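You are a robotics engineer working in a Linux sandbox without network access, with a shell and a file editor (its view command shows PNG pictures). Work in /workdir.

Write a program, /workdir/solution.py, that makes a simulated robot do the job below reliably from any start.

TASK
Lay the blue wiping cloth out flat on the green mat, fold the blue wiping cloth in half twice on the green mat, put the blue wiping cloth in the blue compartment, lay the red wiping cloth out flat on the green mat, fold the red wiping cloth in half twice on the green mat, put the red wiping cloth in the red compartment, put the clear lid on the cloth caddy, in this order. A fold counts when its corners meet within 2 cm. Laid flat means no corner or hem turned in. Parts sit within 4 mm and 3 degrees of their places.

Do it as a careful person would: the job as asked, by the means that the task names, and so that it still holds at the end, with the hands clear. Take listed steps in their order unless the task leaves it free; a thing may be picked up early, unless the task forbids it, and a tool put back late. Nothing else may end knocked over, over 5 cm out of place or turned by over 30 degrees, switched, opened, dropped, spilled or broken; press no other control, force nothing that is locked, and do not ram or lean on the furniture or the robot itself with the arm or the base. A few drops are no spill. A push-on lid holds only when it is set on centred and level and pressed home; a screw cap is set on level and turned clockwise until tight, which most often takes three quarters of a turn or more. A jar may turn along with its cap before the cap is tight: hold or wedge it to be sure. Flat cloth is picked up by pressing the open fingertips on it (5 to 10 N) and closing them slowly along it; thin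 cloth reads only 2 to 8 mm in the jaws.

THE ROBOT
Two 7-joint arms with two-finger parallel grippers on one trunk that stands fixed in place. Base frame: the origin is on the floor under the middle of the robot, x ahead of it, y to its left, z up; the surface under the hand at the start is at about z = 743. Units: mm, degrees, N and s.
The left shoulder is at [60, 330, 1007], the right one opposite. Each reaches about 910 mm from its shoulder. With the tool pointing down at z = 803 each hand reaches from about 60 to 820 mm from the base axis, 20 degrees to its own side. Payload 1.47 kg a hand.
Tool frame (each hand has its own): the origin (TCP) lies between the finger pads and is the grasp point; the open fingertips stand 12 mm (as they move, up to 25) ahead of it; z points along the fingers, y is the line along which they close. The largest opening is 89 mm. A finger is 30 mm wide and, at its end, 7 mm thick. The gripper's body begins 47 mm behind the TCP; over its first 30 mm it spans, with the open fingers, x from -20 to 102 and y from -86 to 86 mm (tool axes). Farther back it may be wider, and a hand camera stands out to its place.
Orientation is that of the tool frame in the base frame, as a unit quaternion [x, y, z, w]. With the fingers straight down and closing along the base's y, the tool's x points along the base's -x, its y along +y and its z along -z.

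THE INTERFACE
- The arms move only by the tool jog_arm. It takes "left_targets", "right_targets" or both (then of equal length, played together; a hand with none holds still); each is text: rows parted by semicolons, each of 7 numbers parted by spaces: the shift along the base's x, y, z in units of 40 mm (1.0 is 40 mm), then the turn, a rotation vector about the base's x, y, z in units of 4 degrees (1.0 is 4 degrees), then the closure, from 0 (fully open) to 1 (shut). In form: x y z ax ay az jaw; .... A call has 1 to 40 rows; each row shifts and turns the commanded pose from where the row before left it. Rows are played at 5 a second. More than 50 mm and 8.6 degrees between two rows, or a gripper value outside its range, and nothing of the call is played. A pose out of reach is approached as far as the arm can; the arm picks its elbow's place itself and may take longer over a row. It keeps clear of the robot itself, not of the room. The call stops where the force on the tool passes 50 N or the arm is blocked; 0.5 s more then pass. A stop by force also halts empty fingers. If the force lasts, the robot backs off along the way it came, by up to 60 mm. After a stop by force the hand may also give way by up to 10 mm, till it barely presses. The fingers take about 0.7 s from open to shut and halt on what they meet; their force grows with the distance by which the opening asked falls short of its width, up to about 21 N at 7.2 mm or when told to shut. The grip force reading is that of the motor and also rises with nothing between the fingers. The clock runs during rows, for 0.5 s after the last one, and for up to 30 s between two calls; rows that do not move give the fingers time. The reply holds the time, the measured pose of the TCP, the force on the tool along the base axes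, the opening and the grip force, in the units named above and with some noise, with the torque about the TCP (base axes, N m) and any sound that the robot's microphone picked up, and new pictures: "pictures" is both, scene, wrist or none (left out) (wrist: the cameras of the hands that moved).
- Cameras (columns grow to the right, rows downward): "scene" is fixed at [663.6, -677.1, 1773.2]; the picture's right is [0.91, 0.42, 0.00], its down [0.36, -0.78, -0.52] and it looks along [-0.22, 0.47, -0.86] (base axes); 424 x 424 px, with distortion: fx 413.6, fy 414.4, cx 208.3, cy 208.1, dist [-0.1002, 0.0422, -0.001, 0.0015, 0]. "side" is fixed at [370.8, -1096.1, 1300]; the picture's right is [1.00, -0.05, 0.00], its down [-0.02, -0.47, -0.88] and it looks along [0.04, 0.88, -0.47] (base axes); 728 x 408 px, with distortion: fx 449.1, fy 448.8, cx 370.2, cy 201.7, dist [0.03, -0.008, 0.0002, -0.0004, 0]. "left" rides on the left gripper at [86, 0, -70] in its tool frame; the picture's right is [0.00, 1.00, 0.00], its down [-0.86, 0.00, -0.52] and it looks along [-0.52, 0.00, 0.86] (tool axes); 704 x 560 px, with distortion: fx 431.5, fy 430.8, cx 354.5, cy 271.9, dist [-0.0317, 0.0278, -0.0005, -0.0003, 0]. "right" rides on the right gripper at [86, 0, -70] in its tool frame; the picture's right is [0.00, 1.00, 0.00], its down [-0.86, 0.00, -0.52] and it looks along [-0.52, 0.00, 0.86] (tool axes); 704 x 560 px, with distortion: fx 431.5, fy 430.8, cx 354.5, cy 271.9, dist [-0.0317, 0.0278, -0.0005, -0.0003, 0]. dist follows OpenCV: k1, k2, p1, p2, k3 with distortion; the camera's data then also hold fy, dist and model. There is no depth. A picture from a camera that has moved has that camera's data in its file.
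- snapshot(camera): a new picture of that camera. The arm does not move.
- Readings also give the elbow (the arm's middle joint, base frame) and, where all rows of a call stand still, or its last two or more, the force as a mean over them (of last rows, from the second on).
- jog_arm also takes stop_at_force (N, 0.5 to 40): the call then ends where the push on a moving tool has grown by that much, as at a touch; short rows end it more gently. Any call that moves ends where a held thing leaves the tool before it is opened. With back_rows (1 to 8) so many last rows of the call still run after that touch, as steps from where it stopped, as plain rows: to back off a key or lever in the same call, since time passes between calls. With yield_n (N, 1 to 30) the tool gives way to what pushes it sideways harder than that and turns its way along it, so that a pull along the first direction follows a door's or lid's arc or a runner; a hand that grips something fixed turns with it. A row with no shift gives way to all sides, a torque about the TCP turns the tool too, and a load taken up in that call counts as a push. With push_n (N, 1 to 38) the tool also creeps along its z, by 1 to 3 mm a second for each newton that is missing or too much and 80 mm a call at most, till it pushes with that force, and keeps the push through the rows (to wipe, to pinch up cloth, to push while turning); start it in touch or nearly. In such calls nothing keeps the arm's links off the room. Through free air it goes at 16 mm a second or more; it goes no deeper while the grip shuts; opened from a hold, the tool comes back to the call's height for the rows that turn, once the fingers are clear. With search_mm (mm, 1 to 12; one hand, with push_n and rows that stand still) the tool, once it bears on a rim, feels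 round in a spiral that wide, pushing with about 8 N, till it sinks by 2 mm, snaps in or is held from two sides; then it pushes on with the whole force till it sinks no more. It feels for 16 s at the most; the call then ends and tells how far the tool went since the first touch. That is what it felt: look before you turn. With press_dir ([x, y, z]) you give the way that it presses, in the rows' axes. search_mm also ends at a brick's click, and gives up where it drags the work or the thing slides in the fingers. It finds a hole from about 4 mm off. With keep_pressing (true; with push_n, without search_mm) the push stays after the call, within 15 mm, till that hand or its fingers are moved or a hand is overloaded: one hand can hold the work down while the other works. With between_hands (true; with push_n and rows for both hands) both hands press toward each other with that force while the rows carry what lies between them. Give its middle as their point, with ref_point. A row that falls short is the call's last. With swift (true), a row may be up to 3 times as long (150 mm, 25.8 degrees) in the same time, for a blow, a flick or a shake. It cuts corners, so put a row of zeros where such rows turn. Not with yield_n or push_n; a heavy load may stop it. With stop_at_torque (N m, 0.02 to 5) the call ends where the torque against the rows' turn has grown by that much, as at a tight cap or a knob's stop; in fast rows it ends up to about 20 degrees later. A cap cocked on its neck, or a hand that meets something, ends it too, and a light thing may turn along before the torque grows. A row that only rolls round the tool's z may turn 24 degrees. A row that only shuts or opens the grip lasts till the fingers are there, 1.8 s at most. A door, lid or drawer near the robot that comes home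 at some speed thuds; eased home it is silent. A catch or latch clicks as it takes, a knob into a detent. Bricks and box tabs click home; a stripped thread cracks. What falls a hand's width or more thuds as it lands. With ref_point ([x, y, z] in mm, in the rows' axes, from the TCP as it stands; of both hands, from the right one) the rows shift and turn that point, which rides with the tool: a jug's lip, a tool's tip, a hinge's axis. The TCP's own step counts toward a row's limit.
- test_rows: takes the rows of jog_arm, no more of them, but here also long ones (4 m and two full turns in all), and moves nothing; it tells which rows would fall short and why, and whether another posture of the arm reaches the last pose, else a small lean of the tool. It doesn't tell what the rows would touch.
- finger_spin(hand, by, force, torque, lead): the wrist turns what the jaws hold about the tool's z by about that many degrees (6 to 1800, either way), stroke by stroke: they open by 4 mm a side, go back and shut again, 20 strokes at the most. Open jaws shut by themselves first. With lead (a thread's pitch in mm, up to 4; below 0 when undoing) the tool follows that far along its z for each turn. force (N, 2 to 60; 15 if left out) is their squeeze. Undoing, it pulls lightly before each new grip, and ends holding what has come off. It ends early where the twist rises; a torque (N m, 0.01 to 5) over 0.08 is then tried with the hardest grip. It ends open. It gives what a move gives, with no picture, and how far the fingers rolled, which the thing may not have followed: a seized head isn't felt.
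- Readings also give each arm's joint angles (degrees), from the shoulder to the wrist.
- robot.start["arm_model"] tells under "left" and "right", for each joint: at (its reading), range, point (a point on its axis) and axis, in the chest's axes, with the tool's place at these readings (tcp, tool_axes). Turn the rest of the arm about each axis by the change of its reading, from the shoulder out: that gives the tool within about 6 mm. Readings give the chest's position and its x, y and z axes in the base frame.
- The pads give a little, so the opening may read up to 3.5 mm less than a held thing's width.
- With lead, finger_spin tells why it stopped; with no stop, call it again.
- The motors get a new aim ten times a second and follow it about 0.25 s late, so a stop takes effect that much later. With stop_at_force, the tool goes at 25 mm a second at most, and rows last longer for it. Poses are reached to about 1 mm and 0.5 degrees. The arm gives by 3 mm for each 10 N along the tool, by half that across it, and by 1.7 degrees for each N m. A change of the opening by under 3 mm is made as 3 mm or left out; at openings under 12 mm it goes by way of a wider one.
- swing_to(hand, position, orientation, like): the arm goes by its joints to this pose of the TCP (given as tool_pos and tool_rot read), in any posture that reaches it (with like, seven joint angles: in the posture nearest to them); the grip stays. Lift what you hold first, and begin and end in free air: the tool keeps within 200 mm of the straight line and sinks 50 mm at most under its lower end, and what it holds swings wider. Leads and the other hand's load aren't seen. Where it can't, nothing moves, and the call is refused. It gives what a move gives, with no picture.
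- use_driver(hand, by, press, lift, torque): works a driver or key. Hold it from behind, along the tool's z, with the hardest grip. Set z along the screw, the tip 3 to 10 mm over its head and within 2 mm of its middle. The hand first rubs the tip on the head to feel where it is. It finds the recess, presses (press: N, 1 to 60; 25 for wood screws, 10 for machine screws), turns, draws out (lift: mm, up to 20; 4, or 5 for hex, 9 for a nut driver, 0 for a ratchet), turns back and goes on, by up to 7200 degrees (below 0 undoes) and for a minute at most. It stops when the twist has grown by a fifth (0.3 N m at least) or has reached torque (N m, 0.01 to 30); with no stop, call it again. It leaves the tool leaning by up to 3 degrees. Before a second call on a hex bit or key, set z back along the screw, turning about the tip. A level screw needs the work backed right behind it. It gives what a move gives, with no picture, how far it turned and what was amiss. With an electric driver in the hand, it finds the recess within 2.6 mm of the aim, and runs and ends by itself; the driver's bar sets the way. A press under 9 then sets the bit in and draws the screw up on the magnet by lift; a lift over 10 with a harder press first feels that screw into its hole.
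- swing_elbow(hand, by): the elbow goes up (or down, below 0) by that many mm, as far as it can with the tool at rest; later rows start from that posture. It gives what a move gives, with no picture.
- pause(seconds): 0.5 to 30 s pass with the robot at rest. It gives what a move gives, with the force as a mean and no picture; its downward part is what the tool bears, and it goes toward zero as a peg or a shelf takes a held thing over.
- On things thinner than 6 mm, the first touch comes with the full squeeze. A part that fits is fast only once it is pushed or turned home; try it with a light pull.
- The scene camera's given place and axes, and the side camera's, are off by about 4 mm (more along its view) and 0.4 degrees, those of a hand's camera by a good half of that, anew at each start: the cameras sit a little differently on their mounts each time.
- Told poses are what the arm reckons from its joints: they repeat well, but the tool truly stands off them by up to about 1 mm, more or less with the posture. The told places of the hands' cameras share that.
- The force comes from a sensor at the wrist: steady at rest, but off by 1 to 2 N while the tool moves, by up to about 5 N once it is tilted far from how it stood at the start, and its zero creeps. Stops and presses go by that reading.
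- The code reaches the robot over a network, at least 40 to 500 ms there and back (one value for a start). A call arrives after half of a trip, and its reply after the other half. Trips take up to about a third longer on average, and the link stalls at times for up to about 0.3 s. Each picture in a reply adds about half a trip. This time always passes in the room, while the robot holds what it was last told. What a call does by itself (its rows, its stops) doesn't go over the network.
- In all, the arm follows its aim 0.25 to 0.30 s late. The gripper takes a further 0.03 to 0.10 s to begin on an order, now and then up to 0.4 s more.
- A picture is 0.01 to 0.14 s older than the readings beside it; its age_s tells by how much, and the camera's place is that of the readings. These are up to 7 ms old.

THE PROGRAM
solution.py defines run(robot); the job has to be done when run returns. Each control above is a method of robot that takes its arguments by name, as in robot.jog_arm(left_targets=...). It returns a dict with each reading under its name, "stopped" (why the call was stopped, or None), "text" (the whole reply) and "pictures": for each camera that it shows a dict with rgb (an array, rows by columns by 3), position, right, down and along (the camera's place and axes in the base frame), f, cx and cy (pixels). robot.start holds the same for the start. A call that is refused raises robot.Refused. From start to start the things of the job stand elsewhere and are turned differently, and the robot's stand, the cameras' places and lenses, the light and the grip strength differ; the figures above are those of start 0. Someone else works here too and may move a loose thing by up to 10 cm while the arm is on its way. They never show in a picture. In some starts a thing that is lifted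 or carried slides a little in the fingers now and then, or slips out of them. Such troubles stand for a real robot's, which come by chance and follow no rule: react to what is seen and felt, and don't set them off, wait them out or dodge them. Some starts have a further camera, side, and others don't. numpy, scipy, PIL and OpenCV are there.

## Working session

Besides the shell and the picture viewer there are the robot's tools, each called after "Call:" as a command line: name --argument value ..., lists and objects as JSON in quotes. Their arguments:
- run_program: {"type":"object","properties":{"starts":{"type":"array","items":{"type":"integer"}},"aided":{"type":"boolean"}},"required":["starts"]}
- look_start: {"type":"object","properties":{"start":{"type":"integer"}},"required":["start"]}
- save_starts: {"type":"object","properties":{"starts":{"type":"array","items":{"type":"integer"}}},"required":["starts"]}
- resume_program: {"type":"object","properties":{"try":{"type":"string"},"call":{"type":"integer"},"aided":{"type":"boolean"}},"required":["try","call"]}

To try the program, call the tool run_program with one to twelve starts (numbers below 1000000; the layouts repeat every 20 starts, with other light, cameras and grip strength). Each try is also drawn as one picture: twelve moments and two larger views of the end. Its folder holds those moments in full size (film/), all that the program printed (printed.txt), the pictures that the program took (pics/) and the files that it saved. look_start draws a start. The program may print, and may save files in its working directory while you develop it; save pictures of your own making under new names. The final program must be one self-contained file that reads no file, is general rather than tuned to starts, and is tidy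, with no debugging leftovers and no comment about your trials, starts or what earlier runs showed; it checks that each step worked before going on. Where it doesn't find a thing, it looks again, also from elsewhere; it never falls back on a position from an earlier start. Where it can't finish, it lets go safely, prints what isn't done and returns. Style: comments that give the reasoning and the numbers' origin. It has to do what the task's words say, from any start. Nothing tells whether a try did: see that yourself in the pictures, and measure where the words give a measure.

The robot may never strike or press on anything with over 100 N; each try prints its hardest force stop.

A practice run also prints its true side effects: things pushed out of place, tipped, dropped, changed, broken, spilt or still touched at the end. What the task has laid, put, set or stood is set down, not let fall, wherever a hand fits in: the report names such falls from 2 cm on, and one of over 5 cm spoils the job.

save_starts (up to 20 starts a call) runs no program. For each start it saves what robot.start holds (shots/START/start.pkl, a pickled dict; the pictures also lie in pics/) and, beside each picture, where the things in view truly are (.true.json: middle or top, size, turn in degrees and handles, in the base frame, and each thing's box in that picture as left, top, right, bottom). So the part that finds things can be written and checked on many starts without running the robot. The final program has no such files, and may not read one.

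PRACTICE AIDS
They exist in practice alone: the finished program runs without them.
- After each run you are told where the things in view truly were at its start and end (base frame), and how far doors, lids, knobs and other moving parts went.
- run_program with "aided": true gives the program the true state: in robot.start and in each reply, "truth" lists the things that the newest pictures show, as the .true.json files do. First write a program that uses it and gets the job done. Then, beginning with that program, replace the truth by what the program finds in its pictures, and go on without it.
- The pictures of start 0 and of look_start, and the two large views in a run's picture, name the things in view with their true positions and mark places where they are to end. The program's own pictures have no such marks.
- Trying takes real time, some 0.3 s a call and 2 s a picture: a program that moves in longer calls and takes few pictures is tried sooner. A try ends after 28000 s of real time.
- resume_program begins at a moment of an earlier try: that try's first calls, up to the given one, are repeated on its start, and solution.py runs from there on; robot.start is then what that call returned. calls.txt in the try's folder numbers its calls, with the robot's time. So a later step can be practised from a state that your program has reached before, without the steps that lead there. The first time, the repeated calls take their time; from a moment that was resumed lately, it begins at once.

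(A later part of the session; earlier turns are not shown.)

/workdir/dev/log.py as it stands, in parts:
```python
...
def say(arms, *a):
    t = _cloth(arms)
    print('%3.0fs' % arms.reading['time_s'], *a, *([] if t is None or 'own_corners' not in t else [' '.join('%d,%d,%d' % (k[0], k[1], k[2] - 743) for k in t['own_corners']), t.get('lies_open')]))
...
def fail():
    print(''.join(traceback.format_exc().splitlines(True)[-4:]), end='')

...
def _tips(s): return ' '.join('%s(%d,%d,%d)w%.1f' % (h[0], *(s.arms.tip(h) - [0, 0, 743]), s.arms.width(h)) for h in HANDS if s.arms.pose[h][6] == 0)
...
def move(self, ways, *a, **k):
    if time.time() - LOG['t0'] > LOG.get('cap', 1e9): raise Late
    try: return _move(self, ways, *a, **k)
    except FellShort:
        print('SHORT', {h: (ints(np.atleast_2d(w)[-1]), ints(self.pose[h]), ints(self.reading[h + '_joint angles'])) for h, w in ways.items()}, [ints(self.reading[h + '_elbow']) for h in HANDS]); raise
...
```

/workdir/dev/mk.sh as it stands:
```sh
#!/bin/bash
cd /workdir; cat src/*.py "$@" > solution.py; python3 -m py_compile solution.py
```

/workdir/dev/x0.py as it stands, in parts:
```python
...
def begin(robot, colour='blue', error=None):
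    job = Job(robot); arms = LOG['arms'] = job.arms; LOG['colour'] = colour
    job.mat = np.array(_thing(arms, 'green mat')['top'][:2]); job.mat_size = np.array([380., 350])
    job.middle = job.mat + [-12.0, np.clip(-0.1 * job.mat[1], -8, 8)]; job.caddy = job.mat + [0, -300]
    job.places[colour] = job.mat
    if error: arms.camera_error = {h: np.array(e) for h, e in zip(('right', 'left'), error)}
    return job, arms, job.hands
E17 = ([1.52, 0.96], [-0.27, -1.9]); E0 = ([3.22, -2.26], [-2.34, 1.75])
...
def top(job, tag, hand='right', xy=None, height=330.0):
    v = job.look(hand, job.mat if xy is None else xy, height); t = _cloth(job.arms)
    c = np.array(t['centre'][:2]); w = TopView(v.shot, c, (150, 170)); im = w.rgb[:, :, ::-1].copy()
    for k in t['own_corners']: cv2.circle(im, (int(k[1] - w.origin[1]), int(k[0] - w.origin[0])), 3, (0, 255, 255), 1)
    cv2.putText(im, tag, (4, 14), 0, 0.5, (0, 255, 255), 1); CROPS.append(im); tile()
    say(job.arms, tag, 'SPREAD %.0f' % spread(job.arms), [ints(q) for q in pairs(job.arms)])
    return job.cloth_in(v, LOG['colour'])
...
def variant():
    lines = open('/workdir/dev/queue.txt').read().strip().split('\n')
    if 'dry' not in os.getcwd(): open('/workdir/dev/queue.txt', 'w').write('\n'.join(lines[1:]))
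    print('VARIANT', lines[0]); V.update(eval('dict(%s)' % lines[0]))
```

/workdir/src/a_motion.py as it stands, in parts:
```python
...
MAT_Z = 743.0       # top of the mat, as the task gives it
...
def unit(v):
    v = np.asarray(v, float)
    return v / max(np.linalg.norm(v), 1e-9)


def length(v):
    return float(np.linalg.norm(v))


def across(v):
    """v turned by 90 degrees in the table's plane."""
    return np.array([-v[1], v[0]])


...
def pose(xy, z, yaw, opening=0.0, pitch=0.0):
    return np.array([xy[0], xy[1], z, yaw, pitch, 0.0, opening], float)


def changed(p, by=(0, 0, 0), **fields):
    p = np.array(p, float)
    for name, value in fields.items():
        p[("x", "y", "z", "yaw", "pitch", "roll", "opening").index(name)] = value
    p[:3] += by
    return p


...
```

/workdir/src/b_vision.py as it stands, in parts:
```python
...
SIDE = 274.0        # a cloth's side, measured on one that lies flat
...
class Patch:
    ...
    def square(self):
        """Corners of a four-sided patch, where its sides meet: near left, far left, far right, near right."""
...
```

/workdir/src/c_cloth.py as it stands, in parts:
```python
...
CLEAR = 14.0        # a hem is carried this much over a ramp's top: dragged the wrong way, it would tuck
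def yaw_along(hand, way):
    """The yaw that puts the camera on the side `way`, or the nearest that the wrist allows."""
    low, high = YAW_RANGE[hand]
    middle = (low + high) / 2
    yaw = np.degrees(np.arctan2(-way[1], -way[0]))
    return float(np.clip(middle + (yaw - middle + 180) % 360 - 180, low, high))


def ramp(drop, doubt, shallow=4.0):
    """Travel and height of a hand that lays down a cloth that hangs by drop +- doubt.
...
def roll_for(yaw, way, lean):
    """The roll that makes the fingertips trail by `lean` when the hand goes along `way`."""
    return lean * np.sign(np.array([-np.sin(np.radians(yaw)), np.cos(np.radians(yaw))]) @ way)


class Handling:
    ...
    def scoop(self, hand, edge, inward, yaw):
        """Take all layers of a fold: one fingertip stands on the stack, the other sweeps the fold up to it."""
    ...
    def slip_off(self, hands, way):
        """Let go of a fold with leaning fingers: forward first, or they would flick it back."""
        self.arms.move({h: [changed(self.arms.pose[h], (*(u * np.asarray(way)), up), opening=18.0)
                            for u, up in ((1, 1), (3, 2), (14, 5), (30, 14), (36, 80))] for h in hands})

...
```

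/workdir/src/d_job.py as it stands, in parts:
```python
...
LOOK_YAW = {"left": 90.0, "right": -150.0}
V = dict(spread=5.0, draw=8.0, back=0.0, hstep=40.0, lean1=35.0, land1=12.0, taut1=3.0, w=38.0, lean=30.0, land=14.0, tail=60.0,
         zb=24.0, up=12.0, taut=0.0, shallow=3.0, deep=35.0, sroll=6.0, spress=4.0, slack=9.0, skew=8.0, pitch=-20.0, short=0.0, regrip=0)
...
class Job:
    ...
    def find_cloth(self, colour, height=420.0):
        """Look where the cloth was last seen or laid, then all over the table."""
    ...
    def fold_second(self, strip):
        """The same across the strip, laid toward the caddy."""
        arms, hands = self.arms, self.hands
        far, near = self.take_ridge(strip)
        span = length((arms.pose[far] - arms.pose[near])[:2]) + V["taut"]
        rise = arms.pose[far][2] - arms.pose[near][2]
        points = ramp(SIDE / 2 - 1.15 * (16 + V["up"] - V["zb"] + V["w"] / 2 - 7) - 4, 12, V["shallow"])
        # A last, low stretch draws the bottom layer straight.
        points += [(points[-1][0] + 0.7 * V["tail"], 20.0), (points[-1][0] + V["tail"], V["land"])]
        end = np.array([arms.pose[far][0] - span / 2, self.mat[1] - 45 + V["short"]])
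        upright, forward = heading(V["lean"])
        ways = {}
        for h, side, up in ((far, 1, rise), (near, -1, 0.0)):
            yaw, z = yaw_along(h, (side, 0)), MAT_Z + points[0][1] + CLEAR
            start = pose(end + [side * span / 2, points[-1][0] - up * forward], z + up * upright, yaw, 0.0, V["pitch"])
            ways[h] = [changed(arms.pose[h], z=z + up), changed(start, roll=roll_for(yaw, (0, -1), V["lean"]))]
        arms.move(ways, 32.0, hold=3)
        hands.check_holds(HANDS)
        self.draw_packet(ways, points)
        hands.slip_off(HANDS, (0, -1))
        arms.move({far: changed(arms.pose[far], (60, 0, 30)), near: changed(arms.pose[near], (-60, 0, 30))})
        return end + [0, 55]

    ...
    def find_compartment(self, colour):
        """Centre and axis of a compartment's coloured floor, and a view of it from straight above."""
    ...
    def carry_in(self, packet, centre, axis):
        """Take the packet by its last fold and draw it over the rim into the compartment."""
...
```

```bash
cd /workdir; tail -c +28900 src/d_job.py; echo ------; cat dev/log.py; echo ------; cat dev/t8.py; echo -----; cat dev/x0.py; echo ----; cat dev/x5.py
```

```text
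])
    rgb = cv2.remap(shot["rgb"], project(shot, points).astype(np.float32), None, cv2.INTER_LINEAR)
    # Only the table round the mat counts as background: beyond it stand other coloured things.
    sight = points - shot["position"]
    behind = shot["position"] + sight * ((MAT_Z - shot["position"][2]) / np.minimum(sight[..., 2:], -1))
    clear = (behind[..., 0] > mat[0] - 225) & (np.linalg.norm(behind[..., :2] - mat, axis=-1) < 640)
    mask = cv2.morphologyEx((colour_mask(rgb, colour) & clear).astype(np.uint8), cv2.MORPH_OPEN, disc(3))
    count, _, stats, _ = cv2.connectedComponentsWithStats(cv2.morphologyEx(mask, cv2.MORPH_CLOSE, disc(11)))
    if count < 2:
        return 200.0  # it ends above that background, and no cloth hangs much shorter
    part = stats[1 + np.argmax(stats[1:, cv2.CC_STAT_AREA])]
    return float(part[cv2.CC_STAT_TOP] + part[cv2.CC_STAT_HEIGHT]) + 4  # the pale hem goes unseen
------


# ---- dev logging (not part of the final program)
import pickle, time, traceback, builtins
def print(*a, **k):
    with open('log.txt', 'a') as f: builtins.print(*a, **k, file=f)
LOG = dict(n=0, t0=time.time(), colour='blue')
def _thing(arms, name):
    return next((t for t in (arms.reading.get('truth') or []) if t['name'] == name), None)
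def _cloth(arms):
    return _thing(arms, LOG['colour'] + ' wiping cloth')
def say(arms, *a):
    t = _cloth(arms)
    print('%3.0fs' % arms.reading['time_s'], *a, *([] if t is None or 'own_corners' not in t else [' '.join('%d,%d,%d' % (k[0], k[1], k[2] - 743) for k in t['own_corners']), t.get('lies_open')]))
_picture = Arms.picture
def picture(self, camera):
    shot = _picture(self, camera); LOG['n'] += 1
    pickle.dump((shot, _cloth(self), {h: self.tip(h) for h in HANDS}, LOG['colour'], self.reading.get('truth')), open('k_%02d.pkl' % LOG['n'], 'wb'))
    say(self, 'pic', LOG['n'], camera)
    return shot
Arms.picture = picture
_pinch = Handling.pinch
def pinch(self, holds, *a, **k):
    LOG['pinch'] = holds
    pickle.dump(holds, open('p_%02d.pkl' % LOG['n'], 'wb'))
    try: _pinch(self, holds, *a, **k)
    finally: print('     pinch', *['%s %s y%.0f w%.1f' % (h[0], np.round(v[0]).astype(int).tolist(), v[1], self.arms.width(h)) for h, v in holds.items()], 'F', LOG.get('F'))
Handling.pinch = pinch
_touch = Handling.touch
def touch(self, holds, *a, **k):
    r = _touch(self, holds, *a, **k); LOG['F'] = [(float(self.arms.force(h)[2]), round(float(self.arms.tip(h)[2]) - 743, 1)) for h in holds]; return r
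Handling.touch = touch

def fail():
    print(''.join(traceback.format_exc().splitlines(True)[-4:]), end='')

_init = Arms.__init__
def init(self, robot):
    class R:
        def __getattr__(_, name):
            f = getattr(robot, name)
            if name not in ('jog_arm', 'swing_elbow'): return f
            def g(**k):
                t = time.time(); r = f(**k)
                open('times.txt', 'a').write('%s %.1f sim %.1f real %.1f %s\n' % (name, r['time_s'], r['time_s'] - self.reading['time_s'], time.time() - t, r['stopped'] or ''))
                return r
            return g
    _init(self, R())
Arms.__init__ = init
print('clock', time.strftime('%H:%M:%S'))

def shape(tag, cloth):
    q = cloth.square()
    print('     %s box %s area %.3f short %s' % (tag, cloth.box()[2].round(), cloth.area / SIDE ** 2, [int(np.linalg.norm(cloth.outline - k, axis=1).min()) for k in q]))

import os, random, itertools
def own(arms):
    t = _cloth(arms)
    return None if t is None or 'own_corners' not in t else np.array(t['own_corners'], float)
def pairs(arms):
    "lower minus upper, for the best pairing"
    k = own(arms)
    if k is None: return []
    best = min((((0, 1), (2, 3)), ((0, 3), (1, 2))), key=lambda q: sum(length(k[a] - k[b]) for a, b in q))
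    best = sorted(best, key=lambda ab: -k[list(ab), 1].mean())
    return [(k[a] - k[b]) * (1 if k[a][2] < k[b][2] else -1) for a, b in best]
def spread(arms):
    k = own(arms)
    return 999 if k is None else max(length(a - b) for a, b in itertools.combinations(k, 2))
def meas(c):
    s, (cut, dent) = c.sides(), c.flaws()
    return 'sides %s cut %.0f dent %.0f skew %.0f area %.3f at %s %+.0f' % (s.round().astype(int).tolist(), cut, dent, c.skew(), c.area / SEEN ** 2, c.centre.round().astype(int).tolist(), np.degrees(np.arcsin(c.box()[1][1])))
def traced(cls, name, after=None):
    f = getattr(cls, name)
    def g(self, *a, **k):
        if after is None: say(self.arms, '>>', name)
        r = f(self, *a, **k)
        if after: after(self, name, r)
        return r
    setattr(cls, name, g)
for n in ('unfurl', 'fold_first', 'fold_second', 'carry_in', 'take_back', 'recover'): traced(Job, n)
traced(Job, 'find_cloth', lambda s, n, r: print('     seen', meas(r)))
traced(Job, 'lay_by_hem', lambda s, n, r: say(s.arms, '<< lay_by_hem'))
traced(Job, 'hem_holds', lambda s, n, r: print('     hem way', r[1]))
def _tips(s): return ' '.join('%s(%d,%d,%d)w%.1f' % (h[0], *(s.arms.tip(h) - [0, 0, 743]), s.arms.width(h)) for h in HANDS if s.arms.pose[h][6] == 0)
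_lay = Handling.lay
def lay(self, *a, **k):
    say(self.arms, '   hang', _tips(self)); _lay(self, *a, **k); say(self.arms, '   laid', _tips(self))
Handling.lay = lay
_move = Arms.move
class Late(BaseException): pass
def move(self, ways, *a, **k):
    if time.time() - LOG['t0'] > LOG.get('cap', 1e9): raise Late
    try: return _move(self, ways, *a, **k)
    except FellShort:
        print('SHORT', {h: (ints(np.atleast_2d(w)[-1]), ints(self.pose[h]), ints(self.reading[h + '_joint angles'])) for h, w in ways.items()}, [ints(self.reading[h + '_elbow']) for h in HANDS]); raise
Arms.move = move
def vary(**choices):
    V.update({k: random.choice(v) for k, v in choices.items()})
    return ' '.join('%s=%g' % (k, V[k]) for k in choices)
def ints(v): return np.round(v).astype(int).tolist()

import json
REC = {}
def rec(kind, **k):
    with open('rec.jsonl', 'a') as f: f.write(json.dumps(dict(kind=kind, **k), default=lambda o: np.round(o, 1).tolist()) + '\n')
def snap(arms, tag):
    REC[tag] = dict(k=own(arms), tips={h: [*arms.tip(h), arms.width(h)] for h in HANDS if arms.pose[h][6] == 0}, t=arms.reading['time_s'], open=(_cloth(arms) or {}).get('lies_open'))
def lay(self, hands, way, points, land=2.0, step=28.0, back=12.0):
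    arms, way = self.arms, np.asarray(way, float)
    say(arms, '   hang', _tips(self)); snap(arms, 'hang'); REC['pinch'] = LOG['pinch']; REC['F'] = LOG['F']
    end = points[-1][0]; at = {h: arms.pose[h].copy() for h in hands}
    go = lambda pts: arms.move({h: [changed(at[h], (*(u * way), 0), z=MAT_Z + z) for u, z in pts] for h in hands}, step)
    rest = [(end - back / 3, 22), (end - back * 2 / 3, max(16, land + 4)), (end - back, land + 2), (end - back, land)]
    if LOG.get('split'):
        go(points); snap(arms, 'ramp'); go(rest)
    else: go(points + rest)
    self.check_holds(hands); say(arms, '   laid', _tips(self)); snap(arms, 'laid')
Handling.lay = lay

_dp = Job.draw_packet
def draw_packet(self, ways, points):
    say(self.arms, '   hang', _tips(self)); snap(self.arms, 'hang'); REC['pinch'] = LOG['pinch']; REC['F'] = LOG['F']
    _dp(self, ways, points); say(self.arms, '   laid', _tips(self)); snap(self.arms, 'laid')
Job.draw_packet = draw_packet
def layers(arms):
    "corners by rising height, about their mean"
    k = own(arms); k = k[np.argsort(k[:, 2], kind='stable')]
    return ints(k - k.mean(0))
------
_corners = Patch.corners
def corners(self):
    found = _corners(self); k = own(LOG['arms'])
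    if k is not None and self.area < OPEN:
        for c in found: c.doubt += 7 * (np.linalg.norm(k[:, :2] - c.place, axis=1).min() > 14)
    return found
Patch.corners = corners
def is_flat(self, cloth):
    sides, cut, dent = cloth.measures()
    return cloth.whole and self.on_mat(cloth) and sides.min() > SEEN - 26 and cut < 12 and dent < 14 and abs(cloth.skew()) < 15 and abs(cloth.box()[1][1]) < 0.25 and LOG.get('hemmed')
Job.is_flat = is_flat
_lbh = Job.lay_by_hem
def lay_by_hem(self, holds, way):
    v = vary(spread=[3, 6, 9], draw=[5, 10, 20]); REC.clear(); snap(self.arms, 'before')
    _lbh(self, holds, way); snap(self.arms, 'after'); LOG['hemmed'] = True
    rec('hem', V=V, way=way, pic=LOG['n'] + 1, **REC); print('H', v, REC['after']['open'])
Job.lay_by_hem = lay_by_hem
_unwind = Arms.unwind
def unwind(self, hand):
    q, t = ints(self.reading[hand + '_joint angles']), self.reading['time_s']; _unwind(self, hand)
    print('UNWIND', hand, q, ints(self.reading[hand + '_joint angles']), '%.1f s' % (self.reading['time_s'] - t), ints(self.pose[hand]), self.reading['stopped'])
Arms.unwind = unwind
def trial(job, kind, f, cloth, c):
    REC.clear(); snap(job.arms, 'before'); n = LOG['n']; LOG['kind'] = kind
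    try: f(cloth)
    finally: LOG['kind'] = None
    snap(job.arms, 'after'); job.places[c] = job.mat; cloth = job.find_cloth(c)
    rec(kind, V=V, pic0=n, pic=LOG['n'], q={h: job.arms.reading[h + '_joint angles'] for h in HANDS}, **REC)
    return cloth
_lp = Job.lay_packet
def lay_packet(self, places, drop):
    _lp(self, places, drop)
    if LOG['kind'] == 'f2':
        for _ in range(2):
            rec('f2lay', V=V, pic0=LOG['n'], pic=LOG['n'], **REC)
            vary(lean=[0, 20, 35], shallow=[2.5, 5], land=[2, 8, 14], step=[14, 24, 40])
            _lp(self, places, drop)
Job.lay_packet = lay_packet
def grip():
    return vary(deep=[24, 32, 40, 50], out=[3, 8], anchor=[1, 1, 0.5, 0], press=[8, 14])
def run(robot):
    job = Job(robot); arms = LOG['arms'] = job.arms; random.seed(os.urandom(8)); print(os.getcwd())
    LOG['cap'] = 2800
    job.find_mat(); print('mat', job.mat.round(1), _thing(arms, 'green mat')['top'], arms.camera_error)
    try:
      for c in ('blue', 'red'):
        LOG['colour'] = c
        while True:
            try:
                LOG['hemmed'] = False
                cloth = job.lay_flat(c); say(arms, 'FLAT', (cloth.square().mean(0) - own(arms)[:, :2].mean(0)).round(1), 'skew %.0f' % cloth.skew())
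                v = vary(lean=[20, 35], shallow=[3], taut=[0, 3], step=[24], bias=[0], land=[4, 10])
                cloth = trial(job, 'f1', job.fold_first, cloth, c)
                p = pairs(arms); print('R1', v, [ints(q) for q in p], meas(cloth))
                if max(map(length, p)) > 36: continue
                v = vary(lean=[0, 20, 35], shallow=[2.5, 5], w=[54, 60, 70, 80], press=[8, 13, 20], taut=[0, 3], bias=[0, 2], land=[2, 8], tilt=[0, 0, 20], pace=[9, 4])
                cloth = trial(job, 'f2', job.fold_second, cloth, c)
                print('R2', v, '%.0f' % spread(arms), ints(own(arms) - own(arms).mean(0)), meas(cloth))
                for _ in range(2):
                    if spread(arms) > 55: break
                    v = grip() + ' ' + vary(lean=[0, 0, 20], shallow=[3], land=[6], step=[24])
                    cloth = trial(job, 'relay', job.relay, cloth, c)
                    print('RR', v, '%.0f' % spread(arms), ints(own(arms) - own(arms).mean(0)), meas(cloth))
                if spread(arms) > 45 or c == 'red' and time.time() - LOG['t0'] < 2000: continue
                v = grip(); REC.clear(); snap(arms, 'before'); n = LOG['n']
                place = job.find_compartment(c)
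                job.stow(cloth, place); job.look('right', place, 330.0); snap(arms, 'after')
                rec('stow', V=V, pic0=n, pic=LOG['n'], place=place, **REC)
                print('R3', v, '%.0f' % spread(arms), ints(own(arms) - own(arms).mean(0)), ints(place))
                break
            except Trouble:
                fail()
                try: job.recover()
                except Exception: fail(); raise Late
            except Exception:
                fail(); raise Late
    except Late: print('LATE')
    print('real %.0f' % (time.time() - LOG['t0']))
-----

# ---- resume harness
def begin(robot, colour='blue', error=None):
    job = Job(robot); arms = LOG['arms'] = job.arms; LOG['colour'] = colour
    job.mat = np.array(_thing(arms, 'green mat')['top'][:2]); job.mat_size = np.array([380., 350])
    job.middle = job.mat + [-12.0, np.clip(-0.1 * job.mat[1], -8, 8)]; job.caddy = job.mat + [0, -300]
    job.places[colour] = job.mat
    if error: arms.camera_error = {h: np.array(e) for h, e in zip(('right', 'left'), error)}
    return job, arms, job.hands
E17 = ([1.52, 0.96], [-0.27, -1.9]); E0 = ([3.22, -2.26], [-2.34, 1.75])
CROPS = []
def peek(arms, tag, hands=HANDS):
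    "own camera's view of the jaws"
    say(arms, tag, _tips(arms_of(arms)))
    for h in hands:
        s = _picture(arms, h); u, v = project(s, arms.tip(h)).astype(int)
        im = s['rgb'][max(v - 130, 0):v + 170, u - 170:u + 170, ::-1].copy(); im = cv2.resize(im, (340, 300))
        cv2.putText(im, '%s %s' % (tag, h[0]), (4, 14), 0, 0.5, (0, 255, 255), 1); CROPS.append(im)
    tile()
def top(job, tag, hand='right', xy=None, height=330.0):
    v = job.look(hand, job.mat if xy is None else xy, height); t = _cloth(job.arms)
    c = np.array(t['centre'][:2]); w = TopView(v.shot, c, (150, 170)); im = w.rgb[:, :, ::-1].copy()
    for k in t['own_corners']: cv2.circle(im, (int(k[1] - w.origin[1]), int(k[0] - w.origin[0])), 3, (0, 255, 255), 1)
    cv2.putText(im, tag, (4, 14), 0, 0.5, (0, 255, 255), 1); CROPS.append(im); tile()
    say(job.arms, tag, 'SPREAD %.0f' % spread(job.arms), [ints(q) for q in pairs(job.arms)])
    return job.cloth_in(v, LOG['colour'])
def tile(cols=4):
    ims = CROPS + [np.zeros_like(CROPS[0])] * (-len(CROPS) % cols)
    cv2.imwrite('crops.png', np.vstack([np.hstack(ims[i:i + cols]) for i in range(0, len(ims), cols)]))
class arms_of:
    def __init__(s, arms): s.arms = arms
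def far_peek(arms, tag, h, at):
    say(arms, tag, _tips(arms_of(arms)))
    s = _picture(arms, h); u, v = project(s, np.array(at, float)).astype(int); u = np.clip(u, 200, 504); v = np.clip(v, 176, 384)
    im = cv2.resize(s['rgb'][v - 176:v + 176, u - 200:u + 200, ::-1].copy(), (340, 300))
    cv2.putText(im, '%s %s' % (tag, h[0]), (4, 14), 0, 0.5, (0, 255, 255), 1); CROPS.append(im); tile()
def variant():
    lines = open('/workdir/dev/queue.txt').read().strip().split('\n')
    if 'dry' not in os.getcwd(): open('/workdir/dev/queue.txt', 'w').write('\n'.join(lines[1:]))
    print('VARIANT', lines[0]); V.update(eval('dict(%s)' % lines[0]))
----
def run(robot):
    job, arms, hands = begin(robot, error=E17); variant()
    try:
        cloth = job.find_cloth('blue'); k0 = own(arms)
        job.fold_second(cloth)
        c = top(job, 'end', xy=job.mat + [-35, 10]); print(meas(c))
        if V.get('stow'):
            centre, axis, view = job.find_compartment('blue')
            job.carry_in(c, centre, axis); top(job, 'stowed', xy=centre)
    except Exception: fail()
```

```bash
cd /workdir; echo -----; cat dev/dry.py; echo ----; cat dev/mock.py; echo ----; cat dev/show.py; cat dev/cat.py
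```

```text
-----
import sys, glob, pickle, traceback, os
sys.path.insert(0, '/workdir/dev'); from mock import Mock
exec(''.join(open(f).read() for f in sorted(glob.glob('/workdir/src/*.py'))))
if os.environ.get('DEV'):
    os.makedirs('/tmp/dry', exist_ok=True); sys.argv[2:] = [os.path.abspath(f) for f in sys.argv[2:]]
    _src = ''.join(open(f).read() for f in os.environ['DEV'].split()); os.chdir('/tmp/dry'); _print = print; exec(_src); _dprint = print
import builtins
def load(f):
    shot, t, tips, col, T = pickle.load(open(f, 'rb'))
    rob = Mock(); rob.r['truth'] = rob.start['truth'] = T; job = Job(rob); rob.shot = shot
    if os.environ.get('DEV'): LOG['arms'] = job.arms; LOG['colour'] = col
    s = f.split('_start')[1].split('/')[0]
    import json
    job.mat = np.array(next(x for x in json.load(open('/workdir/shots/%d/pics/000_scene.true.json' % (int(s) % 20)))['things'] if x['name'] == 'green mat')['top'][:2])
    job.mat_size = np.array([380., 350]); job.middle = job.mat + [-12.0, np.clip(-0.1 * job.mat[1], -8, 8)]
    job.look('right', job.mat)
    return job, job.cloth_in(TopView(shot, job.mat), col), t
if __name__ == '__main__':
  for f in sys.argv[2:]:
    job, cloth, t = load(f)
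    try:
        t0 = job.arms.reading['time_s']
        exec(sys.argv[1]); builtins.print(f[-24:], 'ok %.0fs' % (job.arms.reading['time_s'] - t0))
    except Exception: builtins.print(f[-24:], ''.join(traceback.format_exc().splitlines(True)[-4:]))
----
"""Offline stand-in: integrates rows, has a floor, hands out stored pictures."""
import pickle, glob, numpy as np
from scipy.spatial.transform import Rotation as Ro
class Mock:
    class Refused(Exception): pass
    def __init__(s, start=0):
        s.start = pickle.load(open('/workdir/shots/%d/start.pkl' % start, 'rb')); s.r = {k: v for k, v in s.start.items() if k != 'pictures'}
        s.p = {h: np.array(s.r[h + '_tool_pos']) for h in ('left', 'right')}; s.R = {h: Ro.from_quat(s.r[h + '_tool_rot']) for h in s.p}
        s.yaw = dict.fromkeys(s.p, 0.0); s.shot = None; s.floor = 745.0
    def jog_arm(s, **k):
        n = 0
        for h in s.p:
            if h + '_targets' not in k: continue
            rows = np.array([[float(v) for v in r.split()] for r in k[h + '_targets'].split(';')]); n = len(rows)
            assert n <= 40 and np.isfinite(rows).all()
            for r in rows:
                assert np.linalg.norm(r[:3]) * 40 <= 50 and 0 <= r[6] <= 1 and (np.linalg.norm(r[3:6]) * 4 <= 8.6 or not r[:5].any()), r
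                s.p[h] = s.p[h] + r[:3] * 40; s.R[h] = Ro.from_rotvec(r[3:6] * 4, degrees=True) * s.R[h]; s.yaw[h] += r[5] * 4
            w = max(89 * (1 - rows[-1][6]), 2.0); A = s.R[h].as_matrix()
            tip = s.p[h][2] + A[2, 2] * (np.sqrt(55 ** 2 - (w / 2 - 9) ** 2) - 30) - 15 * abs(A[2, 0])
            f = max(0, s.floor - tip) / 0.33
            s.r.update({h + '_tool_pos': list(s.p[h] + [0, 0, f * 0.33]), h + '_tool_rot': list(s.R[h].as_quat()), h + '_grip_width': w, h + '_contact_force': [0, 0, f],
                        h + '_joint angles': [0] * 6 + [(1 if h == 'left' else -1) * s.yaw[h] - 135]})
        s.r['time_s'] += 0.2 * n + 0.7
        return dict(s.r, stopped=None)
    def swing_elbow(s, **k): return dict(s.r, stopped=None)
    pause = swing_elbow
    def snapshot(s, camera): return dict(s.r, pictures={camera: s.shot})
    def swing_to(s, hand, position, orientation, like):
        s.p[hand] = np.array(position); s.R[hand] = Ro.from_quat(orientation); s.yaw[hand] = 0.0
        s.r.update({hand + '_tool_pos': list(position), hand + '_tool_rot': list(orientation), hand + '_joint angles': list(like)})
        return dict(s.r, stopped=None)
----
import sys, pickle, glob, os
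exec(''.join(open(f).read() for f in sorted(glob.glob('/workdir/src/*.py'))))
ims = []; sz = int(sys.argv[2]); R = int(os.environ.get('R', 230))
for f in sys.argv[3:]:
    shot, t, tips, col, _ = pickle.load(open(f, 'rb'))
    if shot['along'][2] > -0.8:
        im = cv2.resize(shot['rgb'][:, 72:632, ::-1], (sz, sz), interpolation=cv2.INTER_AREA)
    else:
        c = shot['position'][:2] + shot['along'][:2] * (743 - shot['position'][2]) / shot['along'][2]
        v = TopView(shot, c); Ps = v.cloths(col)
        P = min(Ps, key=lambda p: length(p.centre - c)) if Ps else None
        if P is not None: c = (P.outline.min(0) + P.outline.max(0)) / 2
        v = TopView(shot, c, (R, R)); Ps = v.cloths(col)
        im = v.rgb[:, :, ::-1].copy(); im[v.seen == 0] //= 3
        px = lambda p: (int(round(p[1] - v.origin[1])), int(round(p[0] - v.origin[0])))
        if t and 'own_corners' in t:
            for k in t['own_corners']: cv2.circle(im, px(k), 7, (0, 255, 255), 1)
        if Ps and not os.environ.get('PLAIN'):
            P = min(Ps, key=lambda p: length(p.centre - c))
            for k in P.corners(): cv2.putText(im, '%.1f' % k.doubt, px(k.place - 22 * k.inward + [4, -12]), 0, 0.6, (0, 0, 0), 2)
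        g = f.replace('k_', 'p_')
        if os.path.exists(g):
            for h, (xy, yaw) in pickle.load(open(g, 'rb')).items():
                r = np.array([np.cos(np.radians(yaw)), np.sin(np.radians(yaw))])
                for s in (1, -1): cv2.line(im, px(xy + s * 21 * across(r) - 15 * r), px(xy + s * 21 * across(r) + 15 * r), (255, 0, 255), 3)
        im = cv2.resize(im, (sz, sz), interpolation=cv2.INTER_AREA)
    cv2.putText(im, f.split('/')[-2].replace('_start', ' s') + ' ' + f[-6:-4] + (' %.2f' % t['lies_open'] if t and 'lies_open' in t else ''), (4, 14), 0, 0.45, (0, 255, 255), 1)
    ims.append(im)
cols = int(sys.argv[1])
while len(ims) % cols: ims.append(np.zeros_like(ims[0]))
cv2.imwrite('/workdir/t.png', np.vstack([np.hstack(ims[i:i + cols]) for i in range(0, len(ims), cols)]))
import sys, glob, cv2, numpy as np, re
rows = []
for r in sys.argv[1:]:
    d = glob.glob('/workdir/runs/%s_*' % r)[0]
    for l in open(d + '/log.txt'):
        if not re.search(r'clock|pic \d|seen sides', l): print(l.rstrip()[:190])
    im = cv2.imread(d + '/crops.png')
    if im is not None: rows += [im[i:i + 300, j:j + 340] for i in range(0, im.shape[0], 300) for j in range(0, 1360, 340) if im[i:i + 300, j:j + 340].any()]
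rows += [rows[0] * 0] * (-len(rows) % 4)
cv2.imwrite('/workdir/t.png', cv2.resize(np.vstack([np.hstack(rows[i:i + 4]) for i in range(0, len(rows), 4)]), None, fx=0.8, fy=0.8, interpolation=cv2.INTER_AREA))
```

```bash
cd /workdir; for r in 038 039 044 045 046 047 048 049; do d=$(ls -d runs/${r}_*); echo "== $d"; grep -vE 'clock|pic [0-9]|seen sides|>>' $d/log.txt | cut -c1-170; done
```

```text
== runs/038_start17
VARIANT w=50
     pinch l [504, 88] y181 w3.7 F [(7.5, -0.2)]
161s A l(502,86,28)w3.7 413,-43,6 410,-45,1 400,213,1 400,212,3 0.43
163s B down l(503,87,28)w3.7 413,-43,6 410,-45,1 400,213,1 400,212,3 0.44
165s B shut l(503,87,28)w3.7 r(408,87,26)w4.1 404,-34,6 400,-36,1 396,207,1 396,205,3 0.42
169s hang l(502,256,135)w3.7 r(409,257,133)w4.1 418,253,8 405,256,1 409,259,1 404,278,13 0.09
172s laid l(502,48,16)w3.7 r(408,51,15)w4.1 394,157,1 399,178,1 392,180,3 388,171,5 0.25
187s end SPREAD 23 [[7, -3, -2], [6, -13, -4]] 395,162,1 401,182,1 394,185,3 389,175,5 0.27
== runs/039_start17
VARIANT w=38, up=12, zb=24, lean=15, tail=60
     pinch l [504, 88] y181 w5.1 F [(7.7, 1.3)]
161s A l(502,86,28)w4.8 405,-37,6 401,-38,1 401,212,1 402,210,3 0.43
163s B down l(503,87,28)w4.8 405,-37,6 401,-38,1 401,212,1 402,209,3 0.43
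165s B shut l(503,87,28)w4.8 r(408,87,24)w4.4 403,-34,6 399,-35,1 398,208,1 398,205,3 0.42
169s hang l(503,292,143)w4.8 r(408,294,139)w4.1 416,296,16 407,303,7 411,307,6 411,318,18 0.1
172s laid l(503,49,15)w4.8 r(408,50,12)w4.1 400,160,1 394,171,1 392,176,2 393,170,5 0.24
181s end SPREAD 18 [[2, -5, -1], [8, -10, -4]] 402,163,1 396,174,1 394,179,2 394,173,5 0.26
== runs/044_start17
VARIANT lean=45, land=14, stow=1
     pinch l [504, 88] y181 w4.8 F [(7.8, 1.2)]
     ridge 0 4.8 5.1
169s    hang l(503,293,144)w4.4 r(409,294,140)w5.1 399,291,24 392,300,19 398,304,18 399,319,30 0.09
172s    laid l(502,48,19)w4.4 r(408,51,15)w5.1 394,155,1 397,173,1 400,175,3 399,167,6 0.25
187s end SPREAD 20 [[-4, -1, -2], [-5, -12, -5]] 394,156,1 397,174,1 401,175,3 399,168,6 0.27
sides [139, 140, 138, 144] cut 6 dent 4 skew -6 area 0.255 at [461, 100] -4
     scoop 6.5
211s stowed SPREAD 14 [[-1, 5, -2], [0, -9, -2]] 333,-136,2 333,-127,4 340,-125,6 341,-130,8 0.26
== runs/045_start17
VARIANT lean=30, land=12
     pinch l [504, 88] y181 w3.7 F [(7.9, 1.2)]
     ridge 0 4.1 5.1
169s    hang l(503,293,144)w3.7 r(408,294,139)w4.8 410,289,19 402,298,13 407,302,13 406,314,24 0.09
172s    laid l(503,49,16)w3.7 r(408,51,13)w5.1 405,159,1 397,173,1 400,174,2 396,166,6 0.23
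188s end SPREAD 16 [[-3, -1, -1], [8, -8, -5]] 405,161,1 397,175,1 400,176,2 397,169,6 0.26
sides [137, 138, 139, 144] cut 6 dent 4 skew -6 area 0.251 at [461, 101] -4
== runs/046_start17
VARIANT lean=45, land=14, w=30, zb=21, up=9
     pinch l [504, 88] y181 w4.8 F [(7.4, 1.9)]
     ridge 0 4.8 4.8
169s    hang l(503,297,147)w4.8 r(408,299,143)w4.8 397,298,27 392,305,21 398,313,20 399,323,32 0.09
172s    laid l(503,48,18)w4.8 r(408,50,14)w4.8 398,159,1 394,174,1 397,176,3 395,167,6 0.25
187s end SPREAD 17 [[-2, -1, -2], [3, -9, -5]] 398,160,1 395,176,1 397,177,3 395,169,6 0.26
sides [138, 140, 139, 145] cut 6 dent 4 skew -8 area 0.253 at [460, 103] -2
== runs/047_start17
VARIANT lean=30, land=12, w=38, up=28, zb=12, short=25
     pinch l [504, 88] y181 w5.1 F [(7.6, 1.4)]
     ridge 0 4.8 4.8
169s    hang l(503,264,137)w4.8 r(408,282,108)w4.4 411,271,11 402,281,6 405,286,5 412,299,14 0.1
172s    laid l(503,57,40)w4.8 r(408,75,13)w4.4 409,141,1 408,145,1 408,175,1 408,172,3 0.21
188s end SPREAD 35 [[0, 4, -2], [-1, 4, 0]] 410,143,1 409,147,1 410,178,1 410,174,3 0.26
sides [134, 133, 141, 138] cut 9 dent 6 skew -2 area 0.250 at [467, 101] -8
== runs/048_start17
VARIANT lean=30, land=12, w=38, up=28, zb=12, short=25, regrip=1
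     pinch l [504, 88] y181 w4.1 F [(7.6, 1.3)]
     ridge 0 4.1 5.1
172s    hang l(503,281,107)w3.7 r(408,282,108)w5.1 410,262,15 408,272,6 408,282,5 406,290,20 0.09
175s    laid l(503,73,12)w3.7 r(408,76,12)w5.1 401,154,1 412,174,1 409,177,2 407,166,5 0.22
190s end SPREAD 24 [[3, -2, -2], [-5, -12, -5]] 402,156,1 412,177,1 409,179,3 407,168,6 0.27
sides [138, 139, 140, 146] cut 9 dent 6 skew -6 area 0.255 at [465, 98] -9
== runs/049_start17
VARIANT lean=30, land=12, w=38, up=16, zb=12, short=10
     pinch l [504, 88] y181 w4.8 F [(7.8, 1.4)]
     ridge 0 4.8 4.4
169s    hang l(503,272,140)w4.8 r(409,285,122)w4.4 414,271,14 404,281,9 410,283,7 414,301,18 0.09
174s    laid l(503,48,30)w4.8 r(409,60,12)w4.4 414,159,1 404,169,1 407,176,3 406,169,5 0.23
189s end SPREAD 18 [[2, 7, -2], [-9, 10, 0]] 414,161,1 405,171,1 409,178,3 407,171,5 0.26
sides [140, 140, 142, 143] cut 6 dent 4 skew -5 area 0.253 at [466, 100] -7
```

```bash
cd /workdir; python3 - <<'E'
s=open('src/d_job.py').read()
s=s.replace('''points = ramp(SIDE / 2 - 1.15 * (16 + V["up"] - V["zb"] + V["w"] / 2 - 7) - 4, 12, V["shallow"])''','''points = ramp(V["drop"] - 0.8 * (V["up"] - V["zb"] + 12), 12, V["shallow"])''')
s=s.replace('land=14.0, tail=60.0,','land=12.0, tail=60.0, drop=120.0,')
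open('src/d_job.py','w').write(s)
E
printf 'up=28, zb=12, short=25\nup=20, zb=12, short=15\n' > dev/queue.txt
DEV="dev/log.py dev/x0.py dev/x5.py" python3 dev/dry.py "run(job.robot)" runs/028_start17/k_10.pkl; tail -5 /tmp/dry/log.txt; dev/mk.sh dev/log.py dev/x0.py dev/x5.py; cat dev/queue.txt
```

```text
uns/028_start17/k_10.pkl ok 0s
 41s    hang l(504,276,165)w2.0 r(409,300,123)w2.0 388,-51,6 385,-51,1 384,222,1 384,221,3 0.5
 44s    laid l(504,50,53)w2.0 r(409,75,12)w2.0 388,-51,6 385,-51,1 384,222,1 384,221,3 0.5
 52s pic 3 right 388,-51,6 385,-51,1 384,222,1 384,221,3 0.5
 52s end SPREAD 273 [[0, 1, -2], [-3, 0, -5]] 388,-51,6 385,-51,1 384,222,1 384,221,3 0.5
sides [135, 275, 146, 222] cut 26 dent 24 skew 24 area 0.459 at [457, 94] +0
up=28, zb=12, short=25
up=20, zb=12, short=15
```

Call:
resume_program --try "028_start17" --call 57 --aided true

```text
start 17: the program ran to its end; ended at 191 s after 19 calls; force stops 0; side effects: none; picture: runs/050_start17/film.png
truly, at the start (base frame, mm): blue wiping cloth middle [405.0, 321.0, 760.0], its own corners [[373.0, 414.0, 741.0], [381.0, 323.0, 741.0], [357.0, 247.0, 753.0], [505.0, 359.0, 742.0]], 28% lying open; green mat top [489.0, 95.0, 743.0], turned -90.0 degrees; blue compartment top [394.0, -210.0, 744.0], turned -90.0 degrees; red wiping cloth middle [690.0, 369.0, 758.0], its own corners [[601.0, 394.0, 756.0], [668.0, 355.0, 741.0], [662.0, 307.0, 744.0], [713.0, 466.0, 741.0]], 24% lying open; red compartment top [575.0, -210.0, 744.0], turned -90.0 degrees; clear lid middle [540.0, -446.0, 758.0], turned 99.0 degrees; cloth caddy middle [484.0, -210.0, 765.0], turned -90.0 degrees
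truly, at the end (base frame, mm): blue wiping cloth middle [462.0, 101.0, 751.0], its own corners [[424.0, 162.0, 744.0], [413.0, 179.0, 744.0], [407.0, 182.0, 745.0], [407.0, 175.0, 747.0]], 26% lying open; green mat top [489.0, 95.0, 743.0], turned -90.0 degrees; blue compartment top [394.0, -210.0, 744.0], turned -90.0 degrees; red wiping cloth middle [690.0, 369.0, 758.0], its own corners [[601.0, 394.0, 756.0], [668.0, 355.0, 741.0], [662.0, 307.0, 744.0], [713.0, 466.0, 741.0]], 24% lying open; red compartment top [575.0, -210.0, 744.0], turned -90.0 degrees; clear lid middle [540.0, -446.0, 758.0], turned 99.0 degrees; cloth caddy middle [484.0, -210.0, 765.0], turned -90.0 degrees
```

Call:
resume_program --try "028_start17" --call 57 --aided true

```text
start 17: the program ran to its end; ended at 188 s after 19 calls; force stops 0; side effects: none; picture: runs/051_start17/film.png
truly, at the start (base frame, mm): blue wiping cloth middle [405.0, 321.0, 760.0], its own corners [[373.0, 414.0, 741.0], [381.0, 323.0, 741.0], [357.0, 247.0, 753.0], [505.0, 359.0, 742.0]], 28% lying open; green mat top [489.0, 95.0, 743.0], turned -90.0 degrees; blue compartment top [394.0, -210.0, 744.0], turned -90.0 degrees; red wiping cloth middle [690.0, 369.0, 758.0], its own corners [[601.0, 394.0, 756.0], [668.0, 355.0, 741.0], [662.0, 307.0, 744.0], [713.0, 466.0, 741.0]], 24% lying open; red compartment top [575.0, -210.0, 744.0], turned -90.0 degrees; clear lid middle [540.0, -446.0, 758.0], turned 99.0 degrees; cloth caddy middle [484.0, -210.0, 765.0], turned -90.0 degrees
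truly, at the end (base frame, mm): blue wiping cloth middle [460.0, 95.0, 747.0], its own corners [[401.0, 154.0, 744.0], [404.0, 171.0, 744.0], [403.0, 173.0, 745.0], [403.0, 169.0, 748.0]], 26% lying open; green mat top [489.0, 95.0, 743.0], turned -90.0 degrees; blue compartment top [394.0, -210.0, 744.0], turned -90.0 degrees; red wiping cloth middle [690.0, 369.0, 758.0], its own corners [[601.0, 394.0, 756.0], [668.0, 355.0, 741.0], [662.0, 307.0, 744.0], [713.0, 466.0, 741.0]], 24% lying open; red compartment top [575.0, -210.0, 744.0], turned -90.0 degrees; clear lid middle [540.0, -446.0, 758.0], turned 99.0 degrees; cloth caddy middle [484.0, -210.0, 765.0], turned -90.0 degrees
```

```bash
cd /workdir; python3 dev/cat.py 050 051
```

```text
VARIANT up=28, zb=12, short=25
147s >> fold_second 388,-51,6 385,-51,1 384,222,1 384,221,3 0.5
     pinch l [504, 88] y181 w4.8 F [(7.7, 1.4)]
     ridge 0 4.8 5.4
170s    hang l(503,283,151)w4.8 r(409,302,124)w5.1 410,292,27 402,302,23 406,306,21 414,319,31 0.1
173s    laid l(503,57,40)w4.8 r(409,76,13)w5.4 423,161,1 411,177,1 406,179,2 405,173,4 0.21
191s end SPREAD 26 [[0, 7, -2], [-11, 17, 0]] 424,162,1 413,179,1 407,182,2 407,175,4 0.26
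sides [135, 134, 140, 142] cut 6 dent 4 skew -2 area 0.249 at [466, 103] -8
VARIANT up=20, zb=12, short=15
147s >> fold_second 388,-51,6 385,-51,1 384,222,1 384,221,3 0.5
     pinch l [504, 88] y181 w4.8 F [(7.8, 1.3)]
     ridge 0 4.8 5.1
168s    hang l(503,285,150)w4.8 r(408,299,130)w5.1 401,289,31 393,297,25 398,299,23 403,313,32 0.09
172s    laid l(502,51,32)w4.8 r(408,65,12)w5.4 400,153,1 403,170,1 402,171,2 402,167,5 0.22
187s end SPREAD 19 [[1, -2, -1], [-2, -15, -4]] 401,154,1 404,171,1 403,173,2 403,169,5 0.26
sides [136, 138, 142, 141] cut 5 dent 4 skew -3 area 0.249 at [463, 97] -6
```

```bash
cd /workdir
cat > dev/x6.py <<'E'
def relay(self, packet, high, lean=0.0, drag=60.0):
    arms, hands, ends = self.arms, self.hands, packet.square()
    back, line = (ends[2] + ends[3]) / 2, unit(ends[2] - ends[3])
    hands.scoop("right", back, across(line), yaw_along("right", line))
    say(arms, '   scooped', _tips(self))
    tail = length((ends[0] + ends[1]) / 2 - back) - V["deep"]
    yaw = yaw_along("right", (1, 0)); x = arms.pose["right"][0]
    roll = roll_for(yaw, (0, -1), lean); land = 9.0 + lean / 10
    if high:
        points = ramp(tail + 8, 12, 3.0)
        points += [(points[-1][0] + 0.7 * drag, 20.0), (points[-1][0] + drag, land)]
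        y = self.mat[1] - 45 + points[-1][0]
        start = changed(pose((x, y), MAT_Z + points[0][1] + CLEAR, yaw), roll=roll)
        arms.move({"right": [changed(arms.pose["right"], z=start[2]), start]}, 32.0, hold=3)
        say(arms, '   hang', _tips(self))
        arms.move({"right": [changed(start, (0, -u, 0), z=MAT_Z + z) for u, z in points]}, 24.0)
    else:
        p = arms.pose["right"]
        arms.move({"right": [changed(p, (0, -drag / 2, 0), z=MAT_Z + 25, roll=roll), changed(p, (0, -drag, 0), z=MAT_Z + land, roll=roll)]}, 16.0)
    say(arms, '   laid', _tips(self))
    hands.slip_off(["right"], (0, -1))
    return arms.pose["right"][:2] + [0, 85]
def run(robot):
    job, arms, hands = begin(robot, error=E17); variant()
    try:
        cloth = job.find_cloth('blue')
        at = job.fold_second(cloth)
        c = top(job, 'end', xy=at)
        for step in V['steps']:
            at = relay(job, c, *step); c = top(job, str(step), xy=at)
        if V.get('stow'):
            centre, axis, view = job.find_compartment('blue')
            job.carry_in(c, centre, axis); top(job, 'stowed', xy=centre)
    except Exception: fail()
E
printf 'tail=120, short=-45, steps=[(1, 0.), (1, 30.), (0, 30.)]\n' > dev/queue.txt
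DEV="dev/log.py dev/x0.py dev/x6.py" python3 dev/dry.py "run(job.robot)" runs/028_start17/k_10.pkl; tail -12 /tmp/dry/log.txt; dev/mk.sh dev/log.py dev/x0.py dev/x6.py; cat dev/queue.txt
```

```text
uns/028_start17/k_10.pkl ok 0s
     ridge 0 2.0 2.0
     ridge 7 2.0 2.0
     ridge 14 2.0 2.0
 41s    hang l(504,307,163)w2.0 r(409,317,146)w2.0 388,-51,6 385,-51,1 384,222,1 384,221,3 0.5
 45s    laid l(504,-5,29)w2.0 r(409,5,12)w2.0 388,-51,6 385,-51,1 384,222,1 384,221,3 0.5
 53s pic 3 right 388,-51,6 385,-51,1 384,222,1 384,221,3 0.5
 53s end SPREAD 273 [[0, 1, -2], [-3, 0, -5]] 388,-51,6 385,-51,1 384,222,1 384,221,3 0.5
 62s    scooped r(454,-13,2)w2.0 388,-51,6 385,-51,1 384,222,1 384,221,3 0.5
  File "<string>", line 183, in relay
  File "<string>", line 94, in move
  File "<string>", line 214, in move
Trouble: the hands would touch each other
tail=120, short=-45, steps=[(1, 0.), (1, 30.), (0, 30.)]
```

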